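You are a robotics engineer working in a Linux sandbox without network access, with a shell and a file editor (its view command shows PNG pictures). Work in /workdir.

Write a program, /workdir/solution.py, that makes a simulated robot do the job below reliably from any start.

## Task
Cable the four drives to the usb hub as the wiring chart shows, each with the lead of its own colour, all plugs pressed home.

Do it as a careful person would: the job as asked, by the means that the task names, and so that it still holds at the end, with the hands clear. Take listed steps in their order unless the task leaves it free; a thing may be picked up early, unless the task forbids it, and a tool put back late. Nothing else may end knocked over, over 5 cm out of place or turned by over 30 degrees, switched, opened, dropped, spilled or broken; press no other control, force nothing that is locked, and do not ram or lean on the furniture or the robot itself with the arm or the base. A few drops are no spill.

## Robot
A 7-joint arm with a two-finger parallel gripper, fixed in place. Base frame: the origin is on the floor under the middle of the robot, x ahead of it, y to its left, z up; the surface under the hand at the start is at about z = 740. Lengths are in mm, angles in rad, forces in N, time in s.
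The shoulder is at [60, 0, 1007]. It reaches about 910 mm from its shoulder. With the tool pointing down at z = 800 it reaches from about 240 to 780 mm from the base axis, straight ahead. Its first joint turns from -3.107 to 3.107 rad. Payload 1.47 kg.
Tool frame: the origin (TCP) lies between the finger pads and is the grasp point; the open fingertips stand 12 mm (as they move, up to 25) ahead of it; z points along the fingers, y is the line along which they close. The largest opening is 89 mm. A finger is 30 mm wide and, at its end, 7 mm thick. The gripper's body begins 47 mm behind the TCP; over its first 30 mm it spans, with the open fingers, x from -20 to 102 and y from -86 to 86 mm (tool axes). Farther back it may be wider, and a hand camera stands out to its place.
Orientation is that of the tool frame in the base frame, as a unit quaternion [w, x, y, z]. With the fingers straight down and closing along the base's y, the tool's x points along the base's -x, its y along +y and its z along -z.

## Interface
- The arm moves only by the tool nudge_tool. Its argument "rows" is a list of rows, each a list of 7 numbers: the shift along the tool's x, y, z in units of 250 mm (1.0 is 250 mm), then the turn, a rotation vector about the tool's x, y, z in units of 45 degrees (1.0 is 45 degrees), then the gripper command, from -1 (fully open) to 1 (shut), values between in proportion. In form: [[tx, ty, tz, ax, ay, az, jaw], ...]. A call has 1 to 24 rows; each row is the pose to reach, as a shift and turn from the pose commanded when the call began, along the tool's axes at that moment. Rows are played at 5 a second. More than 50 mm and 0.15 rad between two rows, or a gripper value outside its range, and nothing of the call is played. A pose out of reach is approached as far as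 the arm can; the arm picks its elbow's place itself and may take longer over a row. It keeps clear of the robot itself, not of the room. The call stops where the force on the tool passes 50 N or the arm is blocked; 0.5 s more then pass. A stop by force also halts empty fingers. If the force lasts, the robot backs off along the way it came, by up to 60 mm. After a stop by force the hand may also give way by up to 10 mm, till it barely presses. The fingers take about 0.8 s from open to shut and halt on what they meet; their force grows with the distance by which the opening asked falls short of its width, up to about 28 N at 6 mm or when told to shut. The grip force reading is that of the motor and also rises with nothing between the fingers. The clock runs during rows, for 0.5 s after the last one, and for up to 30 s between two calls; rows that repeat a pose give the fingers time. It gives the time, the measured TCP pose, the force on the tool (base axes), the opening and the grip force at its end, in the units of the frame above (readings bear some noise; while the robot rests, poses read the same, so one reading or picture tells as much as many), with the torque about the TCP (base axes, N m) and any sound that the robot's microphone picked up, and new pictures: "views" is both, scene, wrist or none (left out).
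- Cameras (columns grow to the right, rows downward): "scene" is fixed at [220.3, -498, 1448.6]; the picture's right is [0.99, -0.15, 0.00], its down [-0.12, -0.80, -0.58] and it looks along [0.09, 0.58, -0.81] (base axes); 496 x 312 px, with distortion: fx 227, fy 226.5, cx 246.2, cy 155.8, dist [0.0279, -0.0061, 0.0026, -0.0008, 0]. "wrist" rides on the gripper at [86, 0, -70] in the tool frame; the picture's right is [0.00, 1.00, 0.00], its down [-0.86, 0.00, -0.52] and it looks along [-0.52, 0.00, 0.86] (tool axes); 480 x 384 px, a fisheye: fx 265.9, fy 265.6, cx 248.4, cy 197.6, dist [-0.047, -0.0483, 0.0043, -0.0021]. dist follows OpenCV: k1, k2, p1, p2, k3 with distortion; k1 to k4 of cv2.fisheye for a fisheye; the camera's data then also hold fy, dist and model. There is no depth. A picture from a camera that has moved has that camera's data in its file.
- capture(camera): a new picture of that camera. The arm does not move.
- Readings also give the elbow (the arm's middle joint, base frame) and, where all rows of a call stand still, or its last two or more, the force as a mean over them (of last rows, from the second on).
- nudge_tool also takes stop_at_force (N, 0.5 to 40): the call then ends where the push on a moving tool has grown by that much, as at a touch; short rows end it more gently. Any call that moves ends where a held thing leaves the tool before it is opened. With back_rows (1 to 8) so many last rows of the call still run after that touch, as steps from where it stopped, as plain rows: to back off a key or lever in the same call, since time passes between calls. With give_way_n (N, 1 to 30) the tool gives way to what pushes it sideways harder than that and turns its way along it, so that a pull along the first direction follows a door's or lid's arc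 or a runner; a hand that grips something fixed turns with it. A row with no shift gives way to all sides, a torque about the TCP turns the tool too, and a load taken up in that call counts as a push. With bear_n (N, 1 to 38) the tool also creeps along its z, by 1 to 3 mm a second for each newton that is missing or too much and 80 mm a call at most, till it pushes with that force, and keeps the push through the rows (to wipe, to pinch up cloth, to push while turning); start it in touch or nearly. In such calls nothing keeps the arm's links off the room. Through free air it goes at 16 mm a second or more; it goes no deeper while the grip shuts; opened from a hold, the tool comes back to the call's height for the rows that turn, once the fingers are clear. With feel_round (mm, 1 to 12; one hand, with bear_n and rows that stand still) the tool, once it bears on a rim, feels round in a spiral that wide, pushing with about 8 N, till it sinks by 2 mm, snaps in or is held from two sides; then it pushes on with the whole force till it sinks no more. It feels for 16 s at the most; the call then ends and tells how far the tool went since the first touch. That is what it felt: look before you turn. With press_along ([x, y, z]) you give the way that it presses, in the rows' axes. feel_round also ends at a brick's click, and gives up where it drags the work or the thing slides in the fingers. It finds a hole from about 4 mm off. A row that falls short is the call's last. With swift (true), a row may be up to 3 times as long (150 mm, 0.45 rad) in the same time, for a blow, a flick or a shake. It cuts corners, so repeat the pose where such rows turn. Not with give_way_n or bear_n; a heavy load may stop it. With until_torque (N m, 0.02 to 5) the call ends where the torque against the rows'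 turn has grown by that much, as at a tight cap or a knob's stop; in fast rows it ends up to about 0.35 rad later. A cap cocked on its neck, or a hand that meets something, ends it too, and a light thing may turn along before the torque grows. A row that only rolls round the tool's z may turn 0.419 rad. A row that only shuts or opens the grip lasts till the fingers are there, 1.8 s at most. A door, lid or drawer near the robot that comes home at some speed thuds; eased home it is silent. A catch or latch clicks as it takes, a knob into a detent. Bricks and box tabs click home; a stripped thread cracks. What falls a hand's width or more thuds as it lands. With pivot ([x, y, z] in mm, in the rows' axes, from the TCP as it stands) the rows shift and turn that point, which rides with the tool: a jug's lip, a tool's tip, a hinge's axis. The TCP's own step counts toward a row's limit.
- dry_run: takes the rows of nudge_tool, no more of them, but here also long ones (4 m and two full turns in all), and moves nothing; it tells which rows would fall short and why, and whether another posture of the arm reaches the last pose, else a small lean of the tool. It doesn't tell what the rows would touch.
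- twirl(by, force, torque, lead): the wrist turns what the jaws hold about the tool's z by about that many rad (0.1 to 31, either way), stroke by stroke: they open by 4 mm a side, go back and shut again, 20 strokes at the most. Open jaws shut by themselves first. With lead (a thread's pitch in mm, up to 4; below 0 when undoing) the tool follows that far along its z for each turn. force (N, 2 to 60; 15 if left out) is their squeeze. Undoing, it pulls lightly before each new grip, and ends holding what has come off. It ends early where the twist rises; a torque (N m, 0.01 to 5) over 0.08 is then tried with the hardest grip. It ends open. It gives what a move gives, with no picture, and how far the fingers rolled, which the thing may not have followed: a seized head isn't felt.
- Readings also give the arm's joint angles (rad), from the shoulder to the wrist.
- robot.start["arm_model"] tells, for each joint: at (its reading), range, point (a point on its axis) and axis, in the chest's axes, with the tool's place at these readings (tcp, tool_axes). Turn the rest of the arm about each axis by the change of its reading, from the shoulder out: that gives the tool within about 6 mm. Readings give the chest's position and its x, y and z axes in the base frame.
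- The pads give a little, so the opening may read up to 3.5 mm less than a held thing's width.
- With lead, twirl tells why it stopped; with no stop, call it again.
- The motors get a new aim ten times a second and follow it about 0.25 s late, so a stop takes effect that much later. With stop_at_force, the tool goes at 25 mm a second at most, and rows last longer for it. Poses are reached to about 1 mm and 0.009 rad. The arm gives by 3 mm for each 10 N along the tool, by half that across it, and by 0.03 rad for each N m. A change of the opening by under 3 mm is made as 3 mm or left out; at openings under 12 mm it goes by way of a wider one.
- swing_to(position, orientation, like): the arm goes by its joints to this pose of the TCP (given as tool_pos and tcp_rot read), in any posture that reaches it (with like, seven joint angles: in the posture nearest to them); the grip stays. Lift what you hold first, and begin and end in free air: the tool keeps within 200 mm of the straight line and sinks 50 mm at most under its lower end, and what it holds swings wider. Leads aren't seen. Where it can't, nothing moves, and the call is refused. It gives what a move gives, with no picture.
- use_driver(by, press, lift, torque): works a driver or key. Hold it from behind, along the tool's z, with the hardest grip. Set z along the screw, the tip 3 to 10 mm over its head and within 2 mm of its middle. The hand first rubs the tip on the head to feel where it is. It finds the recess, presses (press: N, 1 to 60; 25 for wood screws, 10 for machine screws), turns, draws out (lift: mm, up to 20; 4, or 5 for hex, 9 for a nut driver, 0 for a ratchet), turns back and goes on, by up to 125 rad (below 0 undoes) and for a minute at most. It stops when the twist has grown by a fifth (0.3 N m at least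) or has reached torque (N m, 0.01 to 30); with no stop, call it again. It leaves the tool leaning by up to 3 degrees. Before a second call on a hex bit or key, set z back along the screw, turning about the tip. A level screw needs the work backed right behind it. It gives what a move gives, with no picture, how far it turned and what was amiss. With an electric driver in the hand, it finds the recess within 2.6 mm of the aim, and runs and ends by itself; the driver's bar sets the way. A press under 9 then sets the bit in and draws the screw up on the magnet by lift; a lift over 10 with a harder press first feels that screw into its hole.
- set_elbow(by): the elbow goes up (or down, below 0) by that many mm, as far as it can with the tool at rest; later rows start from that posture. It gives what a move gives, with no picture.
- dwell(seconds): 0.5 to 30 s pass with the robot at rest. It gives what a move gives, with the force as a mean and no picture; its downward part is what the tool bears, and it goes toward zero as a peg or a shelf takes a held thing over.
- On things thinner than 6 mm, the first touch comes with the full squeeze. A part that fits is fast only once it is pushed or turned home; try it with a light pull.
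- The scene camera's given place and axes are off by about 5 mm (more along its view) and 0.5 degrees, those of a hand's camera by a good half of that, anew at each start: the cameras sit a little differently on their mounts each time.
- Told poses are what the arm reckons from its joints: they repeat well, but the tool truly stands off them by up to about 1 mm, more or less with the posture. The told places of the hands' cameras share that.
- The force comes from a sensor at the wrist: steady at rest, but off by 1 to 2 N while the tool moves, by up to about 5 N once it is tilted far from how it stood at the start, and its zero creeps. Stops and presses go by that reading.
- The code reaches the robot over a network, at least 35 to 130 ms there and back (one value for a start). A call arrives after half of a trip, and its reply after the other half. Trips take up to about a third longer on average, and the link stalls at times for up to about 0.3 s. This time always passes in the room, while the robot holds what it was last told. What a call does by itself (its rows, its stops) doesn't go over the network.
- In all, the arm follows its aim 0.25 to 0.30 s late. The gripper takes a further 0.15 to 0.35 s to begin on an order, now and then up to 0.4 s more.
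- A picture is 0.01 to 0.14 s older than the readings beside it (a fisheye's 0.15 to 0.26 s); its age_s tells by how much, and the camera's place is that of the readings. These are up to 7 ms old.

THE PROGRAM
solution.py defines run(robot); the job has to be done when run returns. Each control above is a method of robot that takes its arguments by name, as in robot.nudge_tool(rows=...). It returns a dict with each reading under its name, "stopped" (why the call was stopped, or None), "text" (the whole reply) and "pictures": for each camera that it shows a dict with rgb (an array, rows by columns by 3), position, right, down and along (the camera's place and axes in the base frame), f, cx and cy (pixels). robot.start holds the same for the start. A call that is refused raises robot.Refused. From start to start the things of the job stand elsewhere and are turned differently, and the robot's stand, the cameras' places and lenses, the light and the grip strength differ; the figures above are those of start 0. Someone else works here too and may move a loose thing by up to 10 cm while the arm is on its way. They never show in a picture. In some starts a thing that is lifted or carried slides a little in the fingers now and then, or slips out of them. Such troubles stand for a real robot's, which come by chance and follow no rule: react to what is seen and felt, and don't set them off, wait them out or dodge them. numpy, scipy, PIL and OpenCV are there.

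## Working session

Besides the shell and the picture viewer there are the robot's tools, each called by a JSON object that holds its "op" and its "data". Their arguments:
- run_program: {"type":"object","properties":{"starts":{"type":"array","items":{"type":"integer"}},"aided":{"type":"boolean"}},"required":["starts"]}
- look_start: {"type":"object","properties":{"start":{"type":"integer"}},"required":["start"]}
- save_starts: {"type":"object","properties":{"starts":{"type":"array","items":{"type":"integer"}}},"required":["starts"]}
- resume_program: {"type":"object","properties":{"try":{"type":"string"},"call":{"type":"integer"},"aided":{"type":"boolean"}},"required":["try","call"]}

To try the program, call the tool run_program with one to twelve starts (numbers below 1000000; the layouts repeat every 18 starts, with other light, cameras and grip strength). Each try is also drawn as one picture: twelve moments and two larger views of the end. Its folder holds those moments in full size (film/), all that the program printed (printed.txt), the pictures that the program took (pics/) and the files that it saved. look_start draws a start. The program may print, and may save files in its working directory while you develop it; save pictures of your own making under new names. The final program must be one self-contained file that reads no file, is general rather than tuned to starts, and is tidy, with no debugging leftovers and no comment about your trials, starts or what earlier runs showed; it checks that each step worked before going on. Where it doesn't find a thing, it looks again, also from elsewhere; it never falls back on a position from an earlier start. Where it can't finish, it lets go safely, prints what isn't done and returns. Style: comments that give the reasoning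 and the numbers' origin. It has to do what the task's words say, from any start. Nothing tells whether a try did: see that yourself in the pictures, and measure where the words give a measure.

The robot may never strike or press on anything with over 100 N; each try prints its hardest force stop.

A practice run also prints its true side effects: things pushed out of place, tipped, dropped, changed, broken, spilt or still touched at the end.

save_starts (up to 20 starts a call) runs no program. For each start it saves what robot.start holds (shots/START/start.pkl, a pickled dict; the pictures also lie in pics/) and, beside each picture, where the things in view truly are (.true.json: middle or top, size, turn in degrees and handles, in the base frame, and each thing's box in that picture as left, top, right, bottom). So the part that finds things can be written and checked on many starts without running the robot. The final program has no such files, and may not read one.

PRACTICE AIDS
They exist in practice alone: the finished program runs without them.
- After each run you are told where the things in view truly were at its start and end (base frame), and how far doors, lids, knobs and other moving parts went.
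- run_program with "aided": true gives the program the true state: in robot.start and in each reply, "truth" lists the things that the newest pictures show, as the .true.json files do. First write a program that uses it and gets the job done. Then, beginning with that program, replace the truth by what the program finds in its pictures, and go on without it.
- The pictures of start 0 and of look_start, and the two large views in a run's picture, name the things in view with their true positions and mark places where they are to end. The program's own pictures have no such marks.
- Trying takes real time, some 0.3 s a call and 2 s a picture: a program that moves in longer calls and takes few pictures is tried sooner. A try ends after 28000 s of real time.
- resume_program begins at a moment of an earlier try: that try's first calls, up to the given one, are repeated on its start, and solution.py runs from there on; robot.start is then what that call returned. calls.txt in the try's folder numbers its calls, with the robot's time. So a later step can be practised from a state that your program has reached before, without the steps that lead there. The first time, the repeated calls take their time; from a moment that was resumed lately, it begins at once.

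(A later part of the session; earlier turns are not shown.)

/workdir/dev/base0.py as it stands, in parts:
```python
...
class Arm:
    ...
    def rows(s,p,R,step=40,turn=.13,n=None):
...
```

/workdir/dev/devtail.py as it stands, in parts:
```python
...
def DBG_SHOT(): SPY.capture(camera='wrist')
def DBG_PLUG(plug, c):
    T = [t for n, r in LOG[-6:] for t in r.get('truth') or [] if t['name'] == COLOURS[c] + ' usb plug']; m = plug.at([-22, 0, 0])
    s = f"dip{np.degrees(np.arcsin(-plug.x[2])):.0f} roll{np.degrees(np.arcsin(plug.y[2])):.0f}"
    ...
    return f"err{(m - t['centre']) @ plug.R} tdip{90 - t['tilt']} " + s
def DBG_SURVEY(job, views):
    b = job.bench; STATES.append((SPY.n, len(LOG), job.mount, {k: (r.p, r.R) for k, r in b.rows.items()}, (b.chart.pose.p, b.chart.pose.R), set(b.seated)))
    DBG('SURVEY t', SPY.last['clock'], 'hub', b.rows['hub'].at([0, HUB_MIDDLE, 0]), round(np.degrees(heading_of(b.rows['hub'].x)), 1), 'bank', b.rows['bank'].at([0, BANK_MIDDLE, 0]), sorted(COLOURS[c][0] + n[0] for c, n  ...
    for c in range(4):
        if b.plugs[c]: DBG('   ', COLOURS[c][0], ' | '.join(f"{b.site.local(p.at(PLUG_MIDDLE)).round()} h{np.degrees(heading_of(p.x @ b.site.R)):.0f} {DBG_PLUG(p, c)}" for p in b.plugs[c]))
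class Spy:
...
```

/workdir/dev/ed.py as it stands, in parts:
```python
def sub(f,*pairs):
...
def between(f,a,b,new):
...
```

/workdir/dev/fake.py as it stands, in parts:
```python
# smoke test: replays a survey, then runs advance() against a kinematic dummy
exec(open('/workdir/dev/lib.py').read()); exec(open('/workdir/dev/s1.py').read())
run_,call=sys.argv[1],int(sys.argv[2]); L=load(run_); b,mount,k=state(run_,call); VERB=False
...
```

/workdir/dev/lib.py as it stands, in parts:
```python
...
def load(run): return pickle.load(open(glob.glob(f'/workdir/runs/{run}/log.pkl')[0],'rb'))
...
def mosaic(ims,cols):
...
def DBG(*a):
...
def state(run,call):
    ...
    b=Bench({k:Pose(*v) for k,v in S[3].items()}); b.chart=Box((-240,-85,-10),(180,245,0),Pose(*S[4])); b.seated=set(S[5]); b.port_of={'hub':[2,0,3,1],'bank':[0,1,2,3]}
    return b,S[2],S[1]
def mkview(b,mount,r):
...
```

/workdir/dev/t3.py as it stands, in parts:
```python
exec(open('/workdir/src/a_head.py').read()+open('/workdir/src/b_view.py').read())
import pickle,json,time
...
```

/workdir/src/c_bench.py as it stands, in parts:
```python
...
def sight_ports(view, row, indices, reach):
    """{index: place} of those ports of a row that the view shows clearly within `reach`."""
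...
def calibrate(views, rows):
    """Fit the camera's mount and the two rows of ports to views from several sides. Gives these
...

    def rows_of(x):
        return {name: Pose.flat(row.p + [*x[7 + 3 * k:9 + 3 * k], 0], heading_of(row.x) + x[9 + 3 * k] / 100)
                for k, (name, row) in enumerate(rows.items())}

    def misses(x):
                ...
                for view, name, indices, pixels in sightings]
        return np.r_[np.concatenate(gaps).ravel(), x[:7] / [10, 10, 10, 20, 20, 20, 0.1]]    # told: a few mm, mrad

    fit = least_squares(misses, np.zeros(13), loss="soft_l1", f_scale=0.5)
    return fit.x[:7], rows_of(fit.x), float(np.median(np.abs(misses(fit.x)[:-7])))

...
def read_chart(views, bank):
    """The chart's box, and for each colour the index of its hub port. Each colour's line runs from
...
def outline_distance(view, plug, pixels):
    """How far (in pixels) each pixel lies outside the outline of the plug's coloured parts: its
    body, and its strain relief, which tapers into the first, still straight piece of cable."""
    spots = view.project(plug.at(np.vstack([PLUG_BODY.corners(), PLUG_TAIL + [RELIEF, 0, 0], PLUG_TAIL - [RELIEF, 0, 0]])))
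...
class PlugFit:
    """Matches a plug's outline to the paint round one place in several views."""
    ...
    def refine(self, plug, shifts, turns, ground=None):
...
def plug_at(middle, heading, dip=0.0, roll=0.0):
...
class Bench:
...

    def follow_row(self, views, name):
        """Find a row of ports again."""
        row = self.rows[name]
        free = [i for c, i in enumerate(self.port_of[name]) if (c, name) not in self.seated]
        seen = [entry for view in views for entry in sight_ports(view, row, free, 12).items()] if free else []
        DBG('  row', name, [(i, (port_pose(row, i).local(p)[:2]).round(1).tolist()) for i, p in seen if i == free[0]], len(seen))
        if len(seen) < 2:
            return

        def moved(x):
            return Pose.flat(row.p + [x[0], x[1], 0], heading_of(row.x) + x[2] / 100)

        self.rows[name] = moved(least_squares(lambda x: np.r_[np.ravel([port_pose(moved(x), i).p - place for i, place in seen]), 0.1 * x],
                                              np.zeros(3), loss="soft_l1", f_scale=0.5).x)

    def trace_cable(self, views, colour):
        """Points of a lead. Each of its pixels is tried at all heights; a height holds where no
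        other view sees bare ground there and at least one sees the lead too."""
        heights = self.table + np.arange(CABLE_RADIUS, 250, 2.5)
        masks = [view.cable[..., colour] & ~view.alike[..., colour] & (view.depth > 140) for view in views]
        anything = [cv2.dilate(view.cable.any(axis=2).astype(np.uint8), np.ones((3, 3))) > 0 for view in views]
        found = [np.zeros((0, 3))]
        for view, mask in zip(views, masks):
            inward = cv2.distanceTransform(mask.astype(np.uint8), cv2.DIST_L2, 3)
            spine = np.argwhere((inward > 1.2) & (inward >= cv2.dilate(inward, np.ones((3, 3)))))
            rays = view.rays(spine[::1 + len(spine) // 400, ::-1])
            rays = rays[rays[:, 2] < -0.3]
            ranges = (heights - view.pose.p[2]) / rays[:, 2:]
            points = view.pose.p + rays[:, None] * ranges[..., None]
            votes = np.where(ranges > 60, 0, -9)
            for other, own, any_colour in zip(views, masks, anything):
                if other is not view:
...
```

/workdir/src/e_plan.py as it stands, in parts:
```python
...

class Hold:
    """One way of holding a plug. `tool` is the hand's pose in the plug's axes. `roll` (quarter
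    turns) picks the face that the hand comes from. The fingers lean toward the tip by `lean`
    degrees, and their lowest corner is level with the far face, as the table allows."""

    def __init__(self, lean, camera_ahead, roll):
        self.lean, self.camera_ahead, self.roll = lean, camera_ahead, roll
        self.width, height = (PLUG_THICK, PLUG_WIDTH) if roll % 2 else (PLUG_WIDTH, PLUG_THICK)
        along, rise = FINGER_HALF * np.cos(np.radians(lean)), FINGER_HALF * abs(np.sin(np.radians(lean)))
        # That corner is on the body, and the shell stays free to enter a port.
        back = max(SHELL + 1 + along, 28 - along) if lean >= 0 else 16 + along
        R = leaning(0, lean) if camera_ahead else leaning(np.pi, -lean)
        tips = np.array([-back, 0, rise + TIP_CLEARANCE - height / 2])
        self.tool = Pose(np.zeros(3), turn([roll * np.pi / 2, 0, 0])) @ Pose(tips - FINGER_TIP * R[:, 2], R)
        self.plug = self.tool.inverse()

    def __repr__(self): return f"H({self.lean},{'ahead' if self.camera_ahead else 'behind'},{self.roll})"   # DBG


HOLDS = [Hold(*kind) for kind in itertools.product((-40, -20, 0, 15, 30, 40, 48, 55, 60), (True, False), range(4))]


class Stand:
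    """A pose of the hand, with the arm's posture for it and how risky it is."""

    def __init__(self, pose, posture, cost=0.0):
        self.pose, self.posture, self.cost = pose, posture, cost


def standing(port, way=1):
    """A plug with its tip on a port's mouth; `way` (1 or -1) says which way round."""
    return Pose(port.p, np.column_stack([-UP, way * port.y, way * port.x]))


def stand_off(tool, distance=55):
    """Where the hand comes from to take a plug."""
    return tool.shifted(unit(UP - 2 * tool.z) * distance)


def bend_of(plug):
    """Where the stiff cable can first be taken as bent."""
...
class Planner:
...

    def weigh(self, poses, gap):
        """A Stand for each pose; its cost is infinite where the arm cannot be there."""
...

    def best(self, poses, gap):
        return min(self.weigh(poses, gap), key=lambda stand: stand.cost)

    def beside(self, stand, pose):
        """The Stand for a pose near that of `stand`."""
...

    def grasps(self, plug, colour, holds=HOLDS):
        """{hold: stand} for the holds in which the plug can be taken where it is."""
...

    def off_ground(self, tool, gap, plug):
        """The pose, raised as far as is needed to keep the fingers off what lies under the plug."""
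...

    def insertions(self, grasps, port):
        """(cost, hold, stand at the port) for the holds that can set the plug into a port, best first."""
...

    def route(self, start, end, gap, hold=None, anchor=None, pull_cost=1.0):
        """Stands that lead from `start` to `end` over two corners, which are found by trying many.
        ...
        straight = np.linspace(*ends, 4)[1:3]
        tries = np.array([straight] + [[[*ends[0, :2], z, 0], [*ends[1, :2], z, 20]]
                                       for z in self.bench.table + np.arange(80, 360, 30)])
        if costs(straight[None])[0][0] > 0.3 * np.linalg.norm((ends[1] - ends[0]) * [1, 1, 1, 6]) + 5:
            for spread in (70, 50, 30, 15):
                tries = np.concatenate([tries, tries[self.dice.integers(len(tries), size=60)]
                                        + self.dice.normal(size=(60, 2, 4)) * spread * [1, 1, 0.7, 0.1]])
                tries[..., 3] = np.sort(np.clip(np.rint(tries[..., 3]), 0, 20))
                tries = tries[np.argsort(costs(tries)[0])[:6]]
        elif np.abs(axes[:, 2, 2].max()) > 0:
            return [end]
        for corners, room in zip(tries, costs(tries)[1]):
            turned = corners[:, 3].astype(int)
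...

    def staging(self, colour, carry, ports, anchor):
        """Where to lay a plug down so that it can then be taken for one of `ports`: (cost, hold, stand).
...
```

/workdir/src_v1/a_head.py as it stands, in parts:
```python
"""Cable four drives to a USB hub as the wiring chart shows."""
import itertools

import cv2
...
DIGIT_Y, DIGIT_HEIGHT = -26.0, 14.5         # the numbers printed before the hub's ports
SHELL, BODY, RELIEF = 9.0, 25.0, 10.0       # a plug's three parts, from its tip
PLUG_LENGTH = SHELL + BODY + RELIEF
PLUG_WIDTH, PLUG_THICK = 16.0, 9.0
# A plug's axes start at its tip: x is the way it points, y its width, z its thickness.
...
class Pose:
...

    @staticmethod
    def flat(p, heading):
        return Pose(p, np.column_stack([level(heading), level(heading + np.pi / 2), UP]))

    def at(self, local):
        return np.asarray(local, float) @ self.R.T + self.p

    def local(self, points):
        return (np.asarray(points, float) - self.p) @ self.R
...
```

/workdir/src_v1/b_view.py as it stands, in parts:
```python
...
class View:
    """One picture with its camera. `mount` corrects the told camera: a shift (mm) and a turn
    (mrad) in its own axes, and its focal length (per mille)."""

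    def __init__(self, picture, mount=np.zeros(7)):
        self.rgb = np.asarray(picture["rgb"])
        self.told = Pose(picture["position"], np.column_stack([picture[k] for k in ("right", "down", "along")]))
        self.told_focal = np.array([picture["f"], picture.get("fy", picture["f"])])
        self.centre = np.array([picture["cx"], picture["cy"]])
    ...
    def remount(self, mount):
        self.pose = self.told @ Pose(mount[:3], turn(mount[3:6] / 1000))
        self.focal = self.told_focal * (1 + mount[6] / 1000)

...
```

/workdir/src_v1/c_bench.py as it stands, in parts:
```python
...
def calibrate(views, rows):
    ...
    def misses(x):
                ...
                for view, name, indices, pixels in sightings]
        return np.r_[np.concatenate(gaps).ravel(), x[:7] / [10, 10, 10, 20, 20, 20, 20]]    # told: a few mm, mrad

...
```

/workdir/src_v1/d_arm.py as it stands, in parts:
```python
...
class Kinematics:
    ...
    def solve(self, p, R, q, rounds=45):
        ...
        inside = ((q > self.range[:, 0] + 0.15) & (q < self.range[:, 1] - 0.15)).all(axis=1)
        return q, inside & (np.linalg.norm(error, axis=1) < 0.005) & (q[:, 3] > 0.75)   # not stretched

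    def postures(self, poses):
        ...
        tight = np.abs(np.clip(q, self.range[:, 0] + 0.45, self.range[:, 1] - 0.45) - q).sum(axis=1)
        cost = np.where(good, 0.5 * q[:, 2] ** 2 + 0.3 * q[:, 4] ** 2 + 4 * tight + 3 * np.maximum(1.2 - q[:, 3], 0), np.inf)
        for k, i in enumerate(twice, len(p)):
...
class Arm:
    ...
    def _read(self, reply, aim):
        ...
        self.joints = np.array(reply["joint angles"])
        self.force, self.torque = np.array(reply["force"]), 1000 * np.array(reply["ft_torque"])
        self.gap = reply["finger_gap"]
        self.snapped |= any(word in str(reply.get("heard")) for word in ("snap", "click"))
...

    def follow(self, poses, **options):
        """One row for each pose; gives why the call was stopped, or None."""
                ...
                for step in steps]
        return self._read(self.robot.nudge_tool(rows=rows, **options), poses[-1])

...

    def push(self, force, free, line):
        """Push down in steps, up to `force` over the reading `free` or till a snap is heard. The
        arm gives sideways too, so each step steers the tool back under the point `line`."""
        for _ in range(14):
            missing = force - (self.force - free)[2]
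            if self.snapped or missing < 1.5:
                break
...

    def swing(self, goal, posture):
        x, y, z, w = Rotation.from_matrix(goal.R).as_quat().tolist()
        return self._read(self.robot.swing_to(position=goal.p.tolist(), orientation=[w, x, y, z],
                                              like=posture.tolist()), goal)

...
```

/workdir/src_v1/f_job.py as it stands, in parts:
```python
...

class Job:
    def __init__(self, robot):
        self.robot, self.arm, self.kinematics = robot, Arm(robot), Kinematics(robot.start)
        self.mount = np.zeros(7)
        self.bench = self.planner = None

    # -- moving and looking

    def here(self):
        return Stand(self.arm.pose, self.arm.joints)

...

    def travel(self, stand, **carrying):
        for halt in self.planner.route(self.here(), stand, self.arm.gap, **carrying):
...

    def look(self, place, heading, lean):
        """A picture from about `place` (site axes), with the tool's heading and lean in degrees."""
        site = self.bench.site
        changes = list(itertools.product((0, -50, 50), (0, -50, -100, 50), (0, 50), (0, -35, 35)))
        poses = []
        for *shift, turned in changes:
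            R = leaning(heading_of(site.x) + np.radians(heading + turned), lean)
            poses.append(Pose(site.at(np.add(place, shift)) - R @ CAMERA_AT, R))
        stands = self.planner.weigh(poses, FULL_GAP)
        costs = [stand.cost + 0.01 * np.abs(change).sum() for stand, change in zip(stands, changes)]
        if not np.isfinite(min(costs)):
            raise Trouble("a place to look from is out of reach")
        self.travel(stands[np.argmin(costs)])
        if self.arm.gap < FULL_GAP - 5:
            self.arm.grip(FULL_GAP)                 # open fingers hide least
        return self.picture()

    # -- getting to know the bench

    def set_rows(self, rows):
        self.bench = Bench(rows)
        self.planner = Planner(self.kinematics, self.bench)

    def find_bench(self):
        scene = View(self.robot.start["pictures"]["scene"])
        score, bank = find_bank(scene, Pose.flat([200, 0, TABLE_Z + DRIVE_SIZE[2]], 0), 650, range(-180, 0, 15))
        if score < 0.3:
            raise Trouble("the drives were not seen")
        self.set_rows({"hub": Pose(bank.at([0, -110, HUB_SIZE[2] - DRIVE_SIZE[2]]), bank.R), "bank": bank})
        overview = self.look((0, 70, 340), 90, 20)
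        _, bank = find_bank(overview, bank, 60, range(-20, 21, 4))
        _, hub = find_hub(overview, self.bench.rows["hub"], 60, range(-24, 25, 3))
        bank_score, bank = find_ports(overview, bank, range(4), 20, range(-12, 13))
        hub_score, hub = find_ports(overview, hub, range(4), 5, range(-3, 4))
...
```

```bash
cd /workdir && python3 - <<'E'
exec(open('/workdir/dev/ed.py').read())
sub('a_head.py','import itertools\n','import collections\nimport itertools\n',
 'SHELL, BODY, RELIEF = 9.0, 25.0, 10.0       # a plug\'s three parts, from its tip\nPLUG_LENGTH = SHELL + BODY + RELIEF\nPLUG_WIDTH, PLUG_THICK = 16.0, 9.0',
 'SHELL, BODY, NECK = 9.0, 25.0, 10.0         # a plug\'s three stiff parts, from its tip\nPLUG_LENGTH = SHELL + BODY + NECK\nPLUG_WIDTH, PLUG_THICK, NECK_WIDTH = 16.0, 9.0, 6.0')
sub('b_view.py','''(mrad) in its own axes, and its focal length (per mille).''','(mrad) in its own axes.','mount=np.zeros(7)','mount=np.zeros(6)','self.told_focal = ','self.focal = ',
 '''turn(mount[3:6] / 1000))
        self.focal = self.told_focal * (1 + mount[6] / 1000)''','turn(mount[3:] / 1000))')
sub('c_bench.py','RELIEF','NECK','x[7 + 3 * k:9 + 3 * k]','x[6 + 3 * k:8 + 3 * k]','x[9 + 3 * k]','x[8 + 3 * k]','x[:7]','x[:6]','20, 20, 20, 0.1]','20, 20, 20]','np.zeros(13)','np.zeros(12)','[:-7]','[:-6]','its strain relief','its neck')
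between('c_bench.py','    def follow_row','    def trace_cable','''    def follow_row(self, views, name):
        """Find a row of ports again, searching widely if it has been moved. A port that is seen
        empty no longer counts as plugged."""
        def sightings(row):
            return [entry for view in views for entry in sight_ports(view, row, range(4), 12).items()]

        row = self.rows[name]
        seen, free = sightings(row), 4 - sum(seat[1] == name for seat in self.seated)
        finder = find_hub if name == "hub" else find_bank
        above = sorted(views, key=lambda view: np.linalg.norm((view.pose.p - row.p)[:2]))[:2]
        if len(seen) < 2 * free or max(finder(view, row, 12, [0])[0] for view in above) < 0.5:
            _, found = max((finder(view, row, 130, range(-30, 31, 3)) for view in above), key=lambda f: f[0])
            _, found = find_ports(above[0], found, range(4), 15, range(-6, 7))
            DBG('  searched', name, row.local(found.p), len(seen), len(sightings(found)))
            if len(sightings(found)) > len(seen):
                row, seen = found, sightings(found)
        if len(seen) < 2:
            return

        def moved(x):
            return Pose.flat(row.p + [x[0], x[1], 0], heading_of(row.x) + x[2] / 100)

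        def misses(x):
            return np.r_[np.ravel([port_pose(moved(x), i).p - place for i, place in seen]), x * [0.1, 0.1, 0.4]]

        self.rows[name] = moved(least_squares(misses, np.zeros(3), loss="soft_l1", f_scale=0.5).x)
        for colour, index in enumerate(self.port_of[name]):
            if sum(i == index for i, _ in seen) >= 3:
                self.seated.discard((colour, name))

''')
sub('d_arm.py','(q[:, 3] > 0.75)   # not stretched','(np.abs(q[:, 3] - 1.75) < 1)',
 '''        return q, inside &''','''        # The elbow must be neither stretched nor folded up.
        return q, inside &''',
 '3 * np.maximum(1.2 - q[:, 3], 0), np.inf)','3 * elbow, np.inf)',
 '        cost = np.where(good,','        elbow = np.abs(np.clip(q[:, 3], 1.2, 2.5) - q[:, 3])\n        cost = np.where(good,',
 '''        self.force, self.torque = np.array(reply["force"]), 1000 * np.array(reply["ft_torque"])
''','''        self.force = np.array(reply["force"])
''',
 '''    def follow(self''','''    def _call(self, control, aim, **arguments):
        try:
            return self._read(control(**arguments), aim)
        except self.robot.Refused as refusal:
            raise Trouble(f"the robot refused a move: {refusal}") from None

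    def follow(self''','self._read(self.robot.nudge_tool(rows=rows, **options), poses[-1])','self._call(self.robot.nudge_tool, poses[-1], rows=rows, **options)',
 '''self._read(self.robot.swing_to(position=goal.p.tolist(), orientation=[w, x, y, z],
                                              like=posture.tolist()), goal)''','self._call(self.robot.swing_to, goal, position=goal.p.tolist(), orientation=[w, x, y, z], like=posture.tolist())')

between('e_plan.py','class Hold:','class Stand:','''class Hold:
    """One way of holding a plug. `tool` is the hand's pose in the plug's axes. `roll` (quarter
    turns) picks the face that the hand comes from, and the fingers lean toward the tip by `lean`
    degrees. They take either the body, with their lowest corner level with its far face, or the
    neck, with that corner `depth` past the axis. The body slips at about 27 N, which some ports
    need and more; held by the neck, the plug bears on the fingers with its shoulders."""

    def __init__(self, lean, depth, camera_ahead, roll):
        self.lean, self.by_neck, self.camera_ahead, self.roll = lean, depth is not None, camera_ahead, roll
        self.width, height = (PLUG_THICK, PLUG_WIDTH) if roll % 2 else (PLUG_WIDTH, PLUG_THICK)
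        self.opening = self.width + GRASP_PLAY
        along, rise = FINGER_HALF * np.cos(np.radians(lean)), FINGER_HALF * abs(np.sin(np.radians(lean)))
        self.cost = 0.01 * abs(lean - 50) + (0 if camera_ahead else 1) + roll % 2
        if self.by_neck:
            def front(level_):                      # how far the fingertips reach forward up to a level
                return along * min((level_ + depth) / (rise + 1e-9) - 1, 1)

            self.width, back = NECK_WIDTH, SHELL + BODY + 1.5 + front(height / 2)
            self.contact = PLUG_LENGTH - back + front(0)
            self.cost += 0.2 * (NECK - self.contact)
        else:
            # The lowest corner is on the body, and the shell stays free to enter a port.
            back = max(SHELL + 1 + along, 28 - along) if lean >= 0 else 16 + along
            depth, self.contact = height / 2 - TIP_CLEARANCE, BODY
            self.cost += 3
        R = leaning(0, lean) if camera_ahead else leaning(np.pi, -lean)
        fingertips = np.array([-back, 0, rise - depth])
        self.tool = Pose(np.zeros(3), turn([roll * np.pi / 2, 0, 0])) @ Pose(fingertips - FINGER_TIP * R[:, 2], R)
        self.plug = self.tool.inverse()
        self.name = f"{'N' if self.by_neck else 'B'}{lean}/{depth:.0f}{'a' if camera_ahead else 'b'}{roll}"   # DBG
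    def __repr__(self): return self.name   # DBG


# Lean and depth: the deeper holds of the neck are for a plug whose cable has raised its tail.
HOLD_SHAPES = ([(lean, None) for lean in (-40, -20, 0, 15, 30, 40, 50)]
               + [(0, 3.8), (45, 3.8), (52, 3.8), (58, 3.8), (48, 8), (58, 8), (68, 8),
                  (15, 12), (30, 17.5), (45, 21), (60, 23.5)])
HOLDS = [hold for hold in (Hold(*shape, camera_ahead, roll) for shape in HOLD_SHAPES
                           for camera_ahead in (True, False) for roll in range(4)) if hold.contact > 3.4]


''')
between('e_plan.py','    def weigh(','    def best(','''    def weigh(self, poses, gap, cable_cost=0.006):
        """A Stand for each pose; its cost is infinite where the arm cannot be there."""
        if not poses:
            return []
        postures, cost = self.kinematics.postures(poses)
        offsets, radii = self._balls(postures, gap)
        solid, table, cable = self._gaps(np.array([pose.p for pose in poses])[:, None] + offsets, radii)
        fingers = np.minimum(solid, table + 5)[:, :FINGER_BALLS].min(axis=1)    # they may touch the table
        rest = np.minimum(solid, table)[:, FINGER_BALLS:].min(axis=1)
        cost += 0.3 * np.maximum(4 - fingers, 0) + 0.1 * np.maximum(15 - rest, 0)
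        cost += cable_cost * np.maximum(6 - cable[:, FINGER_BALLS:], 0).sum(axis=1)
        cost[(fingers < -0.5) | (rest < 4)] = np.inf
        return [Stand(*entry) for entry in zip(poses, postures, cost)]

''')
between('e_plan.py','    def grasps(','    def off_ground(','''    def grasps(self, plug, colour):
        """{hold: stand} for the holds in which the plug can be taken where it is."""
        holds = [hold for hold in HOLDS if (plug @ hold.tool).z[2] < -0.2 and abs((plug @ hold.tool).y[2]) < 0.75
                 and self.headroom(plug @ hold.tool, hold.opening, plug) > (-0.5 if hold.by_neck else -5)]
        own = Box((-PLUG_LENGTH - 60, -15, -15), (5, 15, 15), plug)
        strays = np.vstack([points[own.distance(points) > 0] if c == colour else points
                            for c, points in enumerate(self.bench.cables)])
        found = {}
        for gap in sorted({hold.opening for hold in holds}):
            kind = [hold for hold in holds if hold.opening == gap]
            tools = [self.off_ground(plug @ hold.tool, gap, plug) for hold in kind]
            stands = self.weigh(tools + [stand_off(tool) for tool in tools], gap, 0.025)    # a pushed cable moves its plug
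            for hold, stand, before in zip(kind, stands, stands[len(kind):]):
                jaws = Box((-FINGER_HALF, -gap / 2 - 7, -20), (FINGER_HALF, gap / 2 + 7, FINGER_TIP), stand.pose)
                pinched = min(0.3 * np.sum(jaws.distance(strays) < CABLE_RADIUS), 4)
                stand.cost = max(stand.cost, before.cost) + pinched + 0.5 * (stand.pose.p - (plug @ hold.tool).p)[2]
                if np.isfinite(stand.cost):
                    found[hold] = stand
        return found

''')
between('e_plan.py','    def insertions(','    def route(','''    def winding(self, start, end, hold, anchor):
        """The cost of how far the cable, which runs to `anchor`, is wound round the hand once the
        plug has been carried from one stand to another."""
        sides = self.kinematics.forward(np.linspace(start.posture, end.posture, 8))[1][:, :, 1]
        backs = np.cross(sides, UP if hold.camera_ahead else -UP)
        leads = (anchor - np.linspace(start.pose.p, end.pose.p, 8)) * [1, 1, 0]
        angle = abs(np.unwrap(np.arctan2((leads * sides).sum(axis=1), (leads * backs).sum(axis=1)))[-1])
        return 0.3 * angle + 2 * max(0, angle - 1.7) ** 2

    def insertions(self, grasps, port, anchor):
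        """(cost, hold, stand at the port) for the holds that can set the plug into a port, best first."""
        pairs = list(itertools.product(grasps, (1, -1)))
        tools = [standing(port, way).shifted(-UP * SHELL) @ hold.tool for hold, way in pairs]
        found = []
        for (hold, _), stand in zip(pairs, self.weigh(tools, 12)):
            if stand.pose.z[2] < 0.05 and np.isfinite(stand.cost):
                cost = hold.cost + grasps[hold].cost + stand.cost + self.winding(grasps[hold], stand, hold, anchor)
                found.append((cost, hold, Stand(stand.pose.shifted(UP * SHELL), stand.posture)))
        return sorted(found, key=lambda f: f[0])

''')
sub('e_plan.py','''        tries = np.array([straight] + [[[*ends[0, :2], z, 0], [*ends[1, :2], z, 20]]
                                       for z in self.bench.table + np.arange(80, 360, 30)])
        if costs(straight[None])[0][0] > 0.3 * np.linalg.norm((ends[1] - ends[0]) * [1, 1, 1, 6]) + 5:
            for spread in (70, 50, 30, 15):
                tries = np.concatenate([tries, tries[self.dice.integers(len(tries), size=60)]
                                        + self.dice.normal(size=(60, 2, 4)) * spread * [1, 1, 0.7, 0.1]])
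                tries[..., 3] = np.sort(np.clip(np.rint(tries[..., 3]), 0, 20))
                tries = tries[np.argsort(costs(tries)[0])[:6]]
        elif np.abs(axes[:, 2, 2].max()) > 0:
            return [end]
''','''        if costs(straight[None])[0][0] < 0.3 * np.linalg.norm((ends[1] - ends[0]) * [1, 1, 1, 6]) + 5:
            return [end]
        tries = np.array([straight] + [[[*ends[0, :2], z, 0], [*ends[1, :2], z, 20]]
                                       for z in self.bench.table + np.arange(80, 360, 30)])
        for spread in (70, 50, 30, 15):
            tries = np.concatenate([tries, tries[self.dice.integers(len(tries), size=60)]
                                    + self.dice.normal(size=(60, 2, 4)) * spread * [1, 1, 0.7, 0.1]])
            tries[..., 3] = np.sort(np.clip(np.rint(tries[..., 3]), 0, 20))
            tries = tries[np.argsort(costs(tries)[0])[:6]]
''')
between('e_plan.py','    def staging(',None,'''    def staging(self, colour, grasps, port, anchor):
        """Where to lay a plug down so that it can then be taken for a port: (cost, hold, stand), or
        None. `grasps` are those that can take it now."""
        site = self.bench.site
        others = cKDTree(np.vstack([points for c, points in enumerate(self.bench.cables) if c != colour])[:, :2])
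        places = []
        for x, y, heading in itertools.product(range(-240, 241, 20), range(-40, 221, 20), np.radians(range(0, 360, 20))):
            if abs(x) >= 140:                       # beside the hub and the drives, where the leads lay
                plug = plug_at(site.at([x, y, PLUG_THICK / 2]), heading_of(site.x) + heading)
                reach = bend_of(plug) - anchor
                kink = abs(wrap(heading_of(plug.x) - heading_of(reach)))         # it would spring back from that
                slack = CABLE_REACH - np.linalg.norm(reach)
                if slack > 0 and kink < 1.2:
                    crowd = max(0, 40 - others.query(plug.at(PLUG_MIDDLE)[:2])[0])
                    places.append((0.08 * crowd + kink ** 2 + 0.01 * slack, plug))
        places.sort(key=lambda place: place[0])
        holds = [hold for hold in grasps if not hold.by_neck]
        found = []
        for cost, plug in places[:150:3]:
            later = self.insertions(self.grasps(plug, colour), port, anchor)
            tools = [plug @ Pose(UP * (PLUG_WIDTH - PLUG_THICK) / 2 * (hold.roll % 2), turn([-hold.roll * np.pi / 2, 0, 0]))
                     @ hold.tool for hold in holds if later]
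            found += [(cost + grasps[hold].cost + stand.cost + self.winding(grasps[hold], stand, hold, anchor)
                       + 0.01 * abs(hold.lean) + later[0][0], hold, stand)
                      for hold, stand in zip(holds, self.weigh(tools, PLUG_WIDTH + GRASP_PLAY)) if np.isfinite(stand.cost)]
        return min(found, key=lambda f: f[0], default=None)
''')

between('f_job.py','class Job:','    def here(','''class Job:
    def __init__(self, robot):
        self.robot, self.arm, self.kinematics = robot, Arm(robot), Kinematics(robot.start)
        self.mount = np.zeros(6)
        self.bench = self.planner = None
        self.tried = collections.Counter()          # so that what has not helped is not chosen again and again

    # -- moving and looking

''')
between('f_job.py','    def swing(self','    def travel(','''    def swing(self, stand):
        for pose, posture in self.kinematics.stations((self.arm.pose, self.arm.joints), (stand.pose, stand.posture), 12):
            stopped = self.arm.swing(pose, posture)
            if stopped:
                raise Trouble(f"a move ended early: {stopped}")

''')
between('f_job.py','    def look(','    # -- getting to know','''    def look(self, place, heading, lean):
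        """A picture from about `place` (site axes), with the tool's heading and lean in degrees."""
        site = self.bench.site
        ahead = heading_of(site.x) + np.radians(heading)
        eye, wanted = site.at(place), leaning(ahead, lean)
        sight = leaning(ahead, lean - 25)[:, 2]     # about the picture's middle; it keeps pointing at the same spot
        changes = list(itertools.product((0, -50, 50), (0, -50, -100, 50, 100), (0, 50), (0, -35, 35)))
        poses = []
        for *shift, turned in changes:
            R = turn(np.cross(site.R @ shift, sight) / place[2]) @ turn(sight * np.radians(turned)) @ wanted
            poses.append(Pose(eye + site.R @ shift - R @ CAMERA_AT, R))
        stands = self.planner.weigh(poses, FULL_GAP)
        for stand, change in zip(stands, changes):
            stand.cost += 0.01 * np.abs(change).sum()
        self.travel(self.planner.least(stands))
        if self.arm.gap < FULL_GAP - 5:
            self.arm.grip(FULL_GAP)                 # open fingers hide least
        return self.picture()

    def look_round(self, outlooks):
        """Pictures from those of the outlooks that can be reached."""
        views = []
        for outlook in outlooks:
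            try:
                views.append(self.look(*outlook))
            except Trouble as trouble:
                DBG('TROUBLE look', outlook, trouble)
                print(f"A view was left out: {trouble}.")
        if len(views) <= len(outlooks) / 2:
            raise Trouble("too few of the places to look from were reached")
        return views

''')
between('f_job.py','    def find_bench(',None,'''    def find_bench(self, aside):
        """Find the hub and the drives, calibrate the hand camera on their ports, and read the
        chart. `aside` shifts the first looks, for another try."""
        scene = View(self.robot.capture(camera="scene")["pictures"]["scene"])
        score, bank = find_bank(scene, Pose.flat([200, 0, TABLE_Z + DRIVE_SIZE[2]], 0), 650, range(-180, 0, 15))
        if score < 0.3:
            raise Trouble("the drives were not seen")
        self.set_rows({"hub": Pose(bank.at([0, -110, HUB_SIZE[2] - DRIVE_SIZE[2]]), bank.R), "bank": bank})
        overview = self.look((aside, 70, 340), 90, 20)
        _, bank = find_bank(overview, bank, 100, range(-20, 21, 4))
        _, hub = find_hub(overview, self.bench.rows["hub"], 120, range(-24, 25, 3))
        bank_score, bank = find_ports(overview, bank, range(4), 20, range(-12, 13))
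        hub_score, hub = find_ports(overview, hub, range(4), 5, range(-3, 4))
        DBG('scores', np.round([score, bank_score, hub_score], 2).tolist())
        if min(bank_score, hub_score) < 0.35:
            raise Trouble("the ports were not seen")
        self.set_rows({"hub": hub, "bank": bank})
        chart_views = self.look_round([((x + aside, 130, 400), 90, 55) for x in (90, 0, -90)])
        # The mount shows in views from opposite headings, from near and far, and at the picture's rim.
        views = [overview] + self.look_round([((0, 50, 270), 180, 25), ((-150, 50, 210), 180, -20),
                                              ((150, 50, 210), 0, -20), ((0, 50, 270), 0, 25)])
        rise = self.feel_hub_top() - hub.p[2]
        views += [self.picture()] + self.look_round(SURVEY)
        self.mount, rows, miss = calibrate(views, {name: row.shifted(UP * rise) for name, row in self.bench.rows.items()})
        DBG('calibrated', self.mount, round(miss, 2), 'rise', round(rise, 1))
        if miss > 1:
            raise Trouble("the views of the ports do not agree")
        for view in chart_views:
            view.remount(self.mount)
        self.set_rows(rows)
        self.bench.read_drives(overview)
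        self.bench.chart, self.bench.port_of["hub"] = read_chart(chart_views, rows["bank"])

    def feel_hub_top(self):
        """Its height by a light touch, which is surer than the pictures' depth."""
        hub = self.bench.rows["hub"]
        self.arm.grip(PLUG_WIDTH)
        poses = [Pose(hub.at([0, -15, FINGER_TIP + 12]), leaning(heading_of(hub.x) + turned, 0)) for turned in (1.0, 1.5, 2.0)]
        self.travel(self.planner.least(self.planner.weigh(poses, PLUG_WIDTH)))
        if not self.arm.touch(-UP * 24):
            raise Trouble("the hub's top was not felt")
        top = self.arm.pose.p[2] - FINGER_TIP
        self.arm.shift(UP * 20)
        self.arm.grip(FULL_GAP)
        return top

    def survey(self):
        """Look at the whole bench from all round and note where everything is now."""
        first = int(np.argmin([np.linalg.norm(self.bench.site.at(place) - self.arm.pose.p) for place, _, _ in SURVEY]))
        views = self.look_round(SURVEY[first:] + SURVEY[:first])
        self.bench.update(views)
        DBG_SURVEY(self, views)

    # -- handling a plug

    def take(self, plug, colour, hold, stand):
        """Grip a plug about in the given hold. Gives its pose in the hand."""
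        def tool():
            return self.planner.off_ground(plug @ hold.tool, hold.opening, plug)

        self.arm.grip(hold.opening)
        self.travel(self.planner.beside(stand, stand_off(stand.pose)))
        plug = self.sight_plug(plug, colour) if self.bench.resting(plug) else self.sight_twice(plug, colour)
        before = plug
        for distance in (28, 10):                   # nearer pictures tell more
            self.approach(stand_off(tool(), distance))
            plug = self.sight_plug(plug, colour)
        if plug.x[2] < -0.1 and np.linalg.norm(plug.p - before.p) > 3:
            plug = self.sight_twice(plug, colour)   # the hand has pushed the cable, which tilts the plug
        goal = tool()
        self.approach(goal.shifted(UP * 1.5))
        if self.planner.headroom(goal, hold.opening, plug) < 2:
            # Touching the table tells just how deep the plug will sit in the fingers.
            self.arm.touch(goal.p - UP * 6 - self.arm.aim.p)
            DBG('  touched', self.arm.pose.p - goal.p)
            rise = UP * np.clip(self.planner.headroom(self.arm.pose, hold.opening, plug), -2, 2)
            goal, plug = goal.shifted(rise), plug.shifted(rise)
        self.arm.reach(goal)
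        seen = self.sight_plug(plug, colour)
        pinch = PLUG_TAIL + [NECK / 2, 0, 0] if hold.by_neck else PLUG_MIDDLE
        moved = seen.at(pinch) - plug.at(pinch)
        self.arm.reach(goal.shifted(moved))
        self.arm.grip(0)
        held = self.arm.pose.inverse() @ plug.shifted(moved)
        DBG('  gripped', self.arm.gap, DBG_HELD(self.arm.pose @ held, colour))
        self.check_grip(hold)
        self.bench.cables[colour] = np.zeros((0, 3))
        return Pose(held.p * [1, 0, 1], hold.plug.R)        # the pads centre and square it

    def approach(self, goal):
        if self.arm.move(goal, step=5, stop_at_force=6) and np.linalg.norm(self.arm.pose.p - goal.p) > 2.5:
            raise Trouble("the hand met something")

    def sight_plug(self, plug, colour):
        """Where the plug is now. One picture shows no depth, so its height and tilt are kept."""
        fit = PlugFit([self.picture()], colour, plug.at(PLUG_MIDDLE))
        return self.confirmed(*fit.refine(fit.nearest(plug), np.eye(3)[:2], UP), colour)

    def sight_twice(self, plug, colour):
        """The plug's whole pose, from rolling the hand to either side."""
        middle, views = self.arm.aim, []
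        for angle in (0.35, -0.35):
            self.approach(middle @ Pose(np.zeros(3), turn(UP * angle)))
            views.append(self.picture())
        self.approach(middle)
        seen = self.confirmed(*self.bench.settle(PlugFit(views, colour, plug.at(PLUG_MIDDLE)), plug), colour)
        return seen if seen.z @ plug.z > 0 else Pose(seen.p, seen.R * [1, -1, -1])

    @staticmethod
    def confirmed(plug, overlaps, colour):
        DBG('  close', np.round(overlaps, 2).tolist(), DBG_PLUG(plug, colour))
        if np.mean(overlaps) < 0.55:
            raise Trouble(f"the {COLOURS[colour]} plug was not where it had been seen")
        return plug

    def holds(self, hold):
        return abs(self.arm.gap - hold.width) < 1.2

    def check_grip(self, hold):
        if not self.holds(hold):
            raise Trouble(f"the fingers are {self.arm.gap:.0f} mm apart, not {hold.width:.0f} mm as on a plug")

    def carry(self, hold, stand, tool, tether):
        """Lift the held plug and take the hand to the pose `tool`, which is near `stand`."""
        if self.arm.shift(unit(2 * UP - self.arm.pose.z) * 30, step=5, stop_at_force=6):
            raise Trouble("the plug could not be lifted")
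        self.travel(self.planner.beside(stand, tool), hold=hold, **tether)
        self.check_grip(hold)

    def lay_down(self, hold, stand, tether):
        self.carry(hold, stand, stand.pose.shifted(UP * 25), tether)
        self.arm.touch(-UP * 27, step=3)
        self.arm.shift(UP * 1.5)

    def insert(self, colour, name, hold, held, stand, tether):
        """Set the held plug into its port and press it till it snaps home."""
        port = self.bench.port(colour, name)
        tool = stand.pose @ hold.plug @ held.inverse()
        self.carry(hold, stand, tool.shifted(UP * 35), tether)
        score, place = peak(port_map(self.picture(), port, 4, 0.25), 0.25)
        DBG('  port seen', round(score, 2), place, 'held', DBG_PLUG(self.arm.pose @ held, colour))
        if score > 0.6:                             # the view grazes along the row, so it tells less that way
            tool = tool.shifted(port.R @ (place * [0.25, 0.7, 0]))
        self.arm.snapped = False
        for offset in PECKS:
            # A tip that is off along the row is so in part because the plug is tilted in the fingers.
            tilt = turn(-port.y * offset[0] / 80)
            aim = Pose(port.at([*offset, 0]) + tilt @ (tool.p - port.p), tilt @ tool.R)
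            self.arm.move(aim.shifted(UP * 6), step=4, stop_at_force=4)
            self.arm.reach(Pose([*aim.p[:2], max(aim.p[2] + 6, self.arm.pose.p[2] + 1)], aim.R))
            self.check_grip(hold)
            free = self.arm.force
            self.arm.touch(aim.p - UP * 10 - self.arm.pose.p)
            touched = self.arm.pose.p
            DBG('  peck', offset, 'touch', (touched - aim.p) @ port.R, 'free', free)
            # A tip on the rim does not sink, so it is pressed no harder.
            for force, sink in ((12, 0.8), (22, 1.3), (32, 3.0), (42, 0)):
                self.arm.push(force, free, touched, aim.p[2] - SHELL - 5)
                DBG('    ', force, 'sink', round(touched[2] - self.arm.pose.p[2], 1), (self.arm.force - free) @ port.R, self.arm.gap, self.arm.snapped)
                if self.arm.snapped or (touched[2] - self.arm.pose.p[2] < sink and touched[2] > aim.p[2] - 3):
                    break
            DBG('     ', DBG_HELD(standing(port), colour))
            self.arm.ease()
            if self.arm.snapped:
                self.bench.seated.add((colour, name))
                return
            self.arm.shift(UP * (aim.p[2] + 6 - self.arm.pose.p[2]), step=3, stop_at_force=6)
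        raise Trouble(f"the {COLOURS[colour]} plug did not go home")

    def let_go(self):
        """Open a little, back out the way the hand points, and rise over the cables."""
        if self.arm.gap < PLUG_WIDTH + 4:
            self.arm.grip(PLUG_WIDTH + 6)
        if self.arm.pose.p[2] < self.bench.table + 220:
            stopped = self.arm.shift(-self.arm.pose.z * 70, step=5, stop_at_force=6)
            DBG('  withdrawn', stopped[:60]) if stopped else 0
            self.arm.shift(UP * 80, step=5, stop_at_force=6)

    # -- choosing what to do

    def tether(self, plug, colour):
        """Where the lead's other end is, and how much it matters not to pull at it."""
        for c, name in self.bench.seated:
            if c == colour:
                return dict(anchor=bend_of(standing(self.bench.port(c, name))) - UP * SHELL, pull_cost=1.0)
        others = [other for other in self.bench.plugs[colour] if other is not plug]
        return dict(anchor=bend_of(others[0]) if others else bend_of(plug) - plug.x * CABLE_REACH, pull_cost=0.02)

    def drawback(self, plug, colour, name):
        """What speaks against plugging this end into this row now."""
        bench = self.bench
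        cost = 1.5 * max(0, self.tried[colour, name] - 1)
        if any(c == colour for c, _ in bench.seated):
            return cost - 8                         # finish a lead before the next one lands on it
        others = [other for other in bench.plugs[colour] if other is not plug]
        if not others:
            return cost + 6
        # The other end will be drawn to about 205 mm from the port; it needs room there, on the table.
        port = bench.port(colour, name).p
        landing = np.array([*port[:2], bench.table]) + unit((others[0].at(PLUG_MIDDLE) - port) * [1, 1, 0]) * 205
        cost += 0.08 * max(0, 55 - bench.room(landing + UP * 30)) + 0.05 * max(0, -70 - bench.site.local(landing)[1])
        cost += 0.01 * np.linalg.norm(landing - others[0].at(PLUG_MIDDLE)) + (name == "hub")
        for c in range(4):
            if (c, "hub") in bench.seated and crossing(port, landing, bench.port(c, "hub").p, bench.port(c, "bank").p):
                cost += 2
        return cost

    def choose(self):
        """The best next step: (plug, colour, row name or None to lay it down, hold, grasp, stand)."""
        steps = []
        for colour, plugs in enumerate(self.bench.plugs):
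            names = [name for name in self.bench.rows if (colour, name) not in self.bench.seated]
            for plug in plugs[:len(names)]:
                grasps, anchor = self.planner.grasps(plug, colour), self.tether(plug, colour)["anchor"]
                for hold, grasp in grasps.items():
                    grasp.cost += 1.5 * self.tried[colour, hold]
                for name in names if grasps else []:
                    drawback, port = self.drawback(plug, colour, name), self.bench.port(colour, name)
                    for cost, hold, stand in self.planner.insertions(grasps, port, anchor)[:1]:
                        steps.append((drawback + cost, plug, colour, name, grasps, hold, stand, True))
                    # Laying it down elsewhere first is slow to plan, so that is done only if it may win.
                    steps.append((drawback + min(g.cost for g in grasps.values()) + 4.5, plug, colour, name, grasps, None, None, False))
        steps.sort(key=lambda step: step[0])
        DBG('choices', *[f"{s[0]:.1f} {COLOURS[s[2]][0]}{s[3][0]}{round(self.bench.site.local(s[1].p)[1])} {s[5]};" for s in steps[:6]])
        while steps:
            _, plug, colour, name, grasps, hold, stand, direct = steps.pop(0)
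            if hold:
                return plug, colour, name, hold, grasps[hold], stand, direct
            staging = self.planner.staging(colour, grasps, self.bench.port(colour, name), self.tether(plug, colour)["anchor"])
            DBG('  staging', COLOURS[colour][0] + name[0], staging and (round(staging[0], 1), staging[1], self.bench.site.local((staging[2].pose @ staging[1].plug).p), (staging[2].pose @ staging[1].plug).x @ self.bench.site.R))
            if staging:
                steps.append((self.drawback(plug, colour, name) + staging[0] + 2, plug, colour, name, grasps, *staging[1:], False))
                steps.sort(key=lambda step: step[0])
        raise Trouble("no loose plug can be taken")

    def advance(self):
        plug, colour, name, hold, grasp, stand, direct = self.choose()
        DBG('DO', COLOURS[colour], name, hold, 'direct' if direct else 'stage', 'way', round((stand.pose @ hold.plug).z @ self.bench.site.x))
        tether = self.tether(plug, colour)
        self.tried.update([(colour, name), (colour, hold)])
        held = self.take(plug, colour, hold, grasp)
        if not direct:
            self.lay_down(hold, stand, tether)
            return
        try:
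            self.insert(colour, name, hold, held, stand, tether)
            self.tried[colour, hold] = 0
        except Trouble:
            if self.arm.gap > CABLE_RADIUS:         # the lead is still in the fingers
                self.lay_down(hold, grasp, tether)
            raise

    def work(self):
        self.find_bench(0)
        troubles = 0
        for _ in range(24):
            try:
                self.survey()
                if len(self.bench.seated) == 8 or troubles >= 4:
                    break
                self.advance()
            except Trouble as trouble:
                DBG('TROUBLE', trouble, trouble.__context__ or '')
                DBG_SHOT()
                troubles += 1
            self.let_go()
        print('seated', len(self.bench.seated), 'troubles', troubles)


def run(robot):
    Job(robot).work()
''')
sub('f_job.py','class Job:','''# Outlooks round the bench: the camera's place in site axes, the tool's heading and its lean.
SURVEY = [((-220, 0, 300), 90, 30), ((-160, 190, 300), 90, 15), ((0, 150, 380), 90, 15),
          ((160, 190, 300), 90, 15), ((220, 0, 300), 90, 30), ((0, -20, 380), 90, 30)]
# Where the tip is tried, along and across the row; a port's mouth catches it from 1.5 mm off.
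PECKS = ((0, 0), (2.5, 0), (-2.5, 0), (5, 0), (-5, 0), (0, 2.5), (0, -2.5), (7.5, 0), (-7.5, 0))


class Job:''')
between('e_plan.py','    def best(','    def beside(','''    @staticmethod
    def least(stands):
        stand = min(stands, key=lambda s: s.cost)
        if not np.isfinite(stand.cost):
            raise Trouble("a pose is out of reach")
        return stand

''')
sub('d_arm.py','def push(self, force, free, line):','def push(self, force, free, line, floor):','''or till a snap is heard. The
        arm gives sideways too, so each step steers the tool back under the point `line`."""''','''till a snap is heard or the
        height `floor` is reached. The arm gives sideways too, so each step steers the tool back
        under the point `line`."""''','if self.snapped or missing < 1.5:','if self.snapped or missing < 1.5 or self.pose.p[2] < floor:')
s=open('/workdir/dev/devtail.py').read()
s=s.replace("def DBG_SURVEY",'''def DBG_HELD(near, c):
    T = [t for t in SPY.capture(camera='wrist').get('truth') or [] if t['name'] == COLOURS[c] + ' usb plug']
    if not T: return ''
    t = min(T, key=lambda t: np.linalg.norm(t['centre'] - near.p)); return f"true{near.local(t['centre']) + [22,0,0]} tilt{t['tilt']} yaw{(t['yaw']-np.degrees(heading_of(near.y))+90)%180-90:.0f}"
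def DBG_SURVEY''').replace("LOG[-6:]","LOG[-back:]").replace("def DBG_PLUG(plug, c):","def DBG_PLUG(plug, c, back=1):").replace("{DBG_PLUG(p, c)}","{DBG_PLUG(p, c, 6)}").replace("set(b.seated)))","set(b.seated), b.port_of))")
open('/workdir/dev/devtail.py','w').write(s)
s=open('/workdir/dev/lib.py').read().replace("return b,S[2],S[1]","return b,S[2][:6],S[1]"); open('/workdir/dev/lib.py','w').write(s)
E
grep -n RELIEF src/*.py; : > dev/s1.py; dev/build.sh; export OMP_NUM_THREADS=1; python3 dev/fake.py 018_start8 140 | cut -c1-220;  python3 dev/fake.py 015_start5 206 | cut -c1-220;  python3 dev/fake.py 018_start8 80 | tail -3 | cut -c1-220
```

```text
1484 solution.py
update 4.865952968597412
red [(array([135., 228.,   4.]), 'r d[ 1.2 -1.7  0.8] yaw-1 dip-0/0 roll0'), (array([115., -82.,   4.]), 'r d[-0.5  1.1  0.8] yaw-0 dip-0/0 roll0')]
yellow [(array([-182.,  227.,    4.]), 'y d[ 0.2 -0.6  0.8] yaw-0 dip-0/0 roll0'), (array([-246.,  -77.,    4.]), 'y d[0.3 1.2 0.8] yaw-0 dip-0/0 roll0')]
green [(array([-139.,  -65.,    4.]), 'g d[0.1 2.4 0.8] yaw0 dip-0/0 roll0'), (array([-139.,  244.,    4.]), 'g d[ 1.1 -0.5  0.8] yaw-0 dip-0/0 roll0')]
blue []
choices 2.6 yb-98 N0/4b0; 2.7 yb248 N52/4a0; 3.2 gb-86 N0/4b0; 3.5 yh248 N58/4a0; 4.1 gh266 N45/4a0; 4.6 yb-98 None;
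DO yellow bank N0/4b0 direct way 1
take (1, N0/4b0) 0.40685486793518066
update 3.1993114948272705
red [(array([125., -94.,   4.]), 'r d[-1.3  1.6  0.7] yaw-1 dip-0/0 roll0'), (array([124., 216.,   4.]), 'r d[-0.1 -2.   0.7] yaw-1 dip-0/0 roll0')]
yellow [(array([-142.,  235.,    9.]), 'y d[ 1.7 -1.7  0.9] yaw0 dip20/22 roll0')]
green [(array([-127.,  211.,    4.]), 'g d[-0.3 -1.6  0.7] yaw-0 dip-0/0 roll0'), (array([-101.,  -96.,    4.]), 'g d[-0.4  2.8  0.7] yaw-0 dip-0/0 roll0')]
blue []
choices 5.3 gb-117 None; 6.1 gb-117 N0/4b0; 6.9 rb-115 None; 7.5 yb228 N15/12a0; 7.7 rb-115 B15/4b0; 8.0 yh228 N15/12a0;
  staging gb (5.0, B0/4b0, array([-250.8,  -58.6,    4.5]), array([-0.5, -0.9,  0. ]))
DO green bank N0/4b0 direct way -1
take (2, N0/4b0) 3.50923228263855
choices 2.8 yb246 N52/4a0; 3.0 yb-99 N0/4b0; 3.4 yh246 N52/4a0; 3.5 gb-88 N0/4b0; 4.1 gh265 N45/4a0; 4.6 yb-99 None;
DO yellow bank N52/4a0 direct way 1
take (1, N52/4a0) 0.533672571182251
```

```bash
cd /workdir && python3 - <<'E'
exec(open('/workdir/dev/lib.py').read())
ims=[]
for run,call in (('015_start5',206),('018_start8',140)):
    L=load(run); b,mount,k=state(run,call); V=[mkview(b,mount,r) for n,r in L[k-6:k]]
    for c,name in sorted(b.seated):
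        p=b.port(c,name); print(run,c,name,[round(peak(port_map(v,p,2.5,.25),.25)[0],2) for v in V])
        ims.append(np.hstack([v.flatten(np.ascontiguousarray(v.rgb[:,:,::-1]),p,20,20,.25) for v in V]))
    for name,f in (('hub',find_hub),('bank',find_bank)): print(name,[round(f(v,b.rows[name],12,[0])[0],2) for v in V])
mosaic(ims,1)
E
```

```text
015_start5 1 bank [0.62, 0.67, 0.55, 0.2, 0.59, 0.65]
015_start5 3 bank [0.58, 0.47, 0.25, 0.44, 0.68, 0.6]
015_start5 3 hub [0.05, 0.74, 0.16, 0.48, 0.51, 0.53]
hub [0.23, 0.53, 0.38, 0.87, 0.78, 0.88]
bank [0.82, 0.86, 0.87, 0.72, 0.81, 0.82]
018_start8 3 bank [0.55, 0.64, 0.69, 0.61, 0.45, 0.15]
018_start8 3 hub [0.23, 0.46, 0.5, 0.11, 0.63, 0.13]
hub [0.9, 0.82, 0.87, 0.3, 0.53, 0.4]
bank [0.87, 0.87, 0.91, 0.86, 0.83, 0.87]
```

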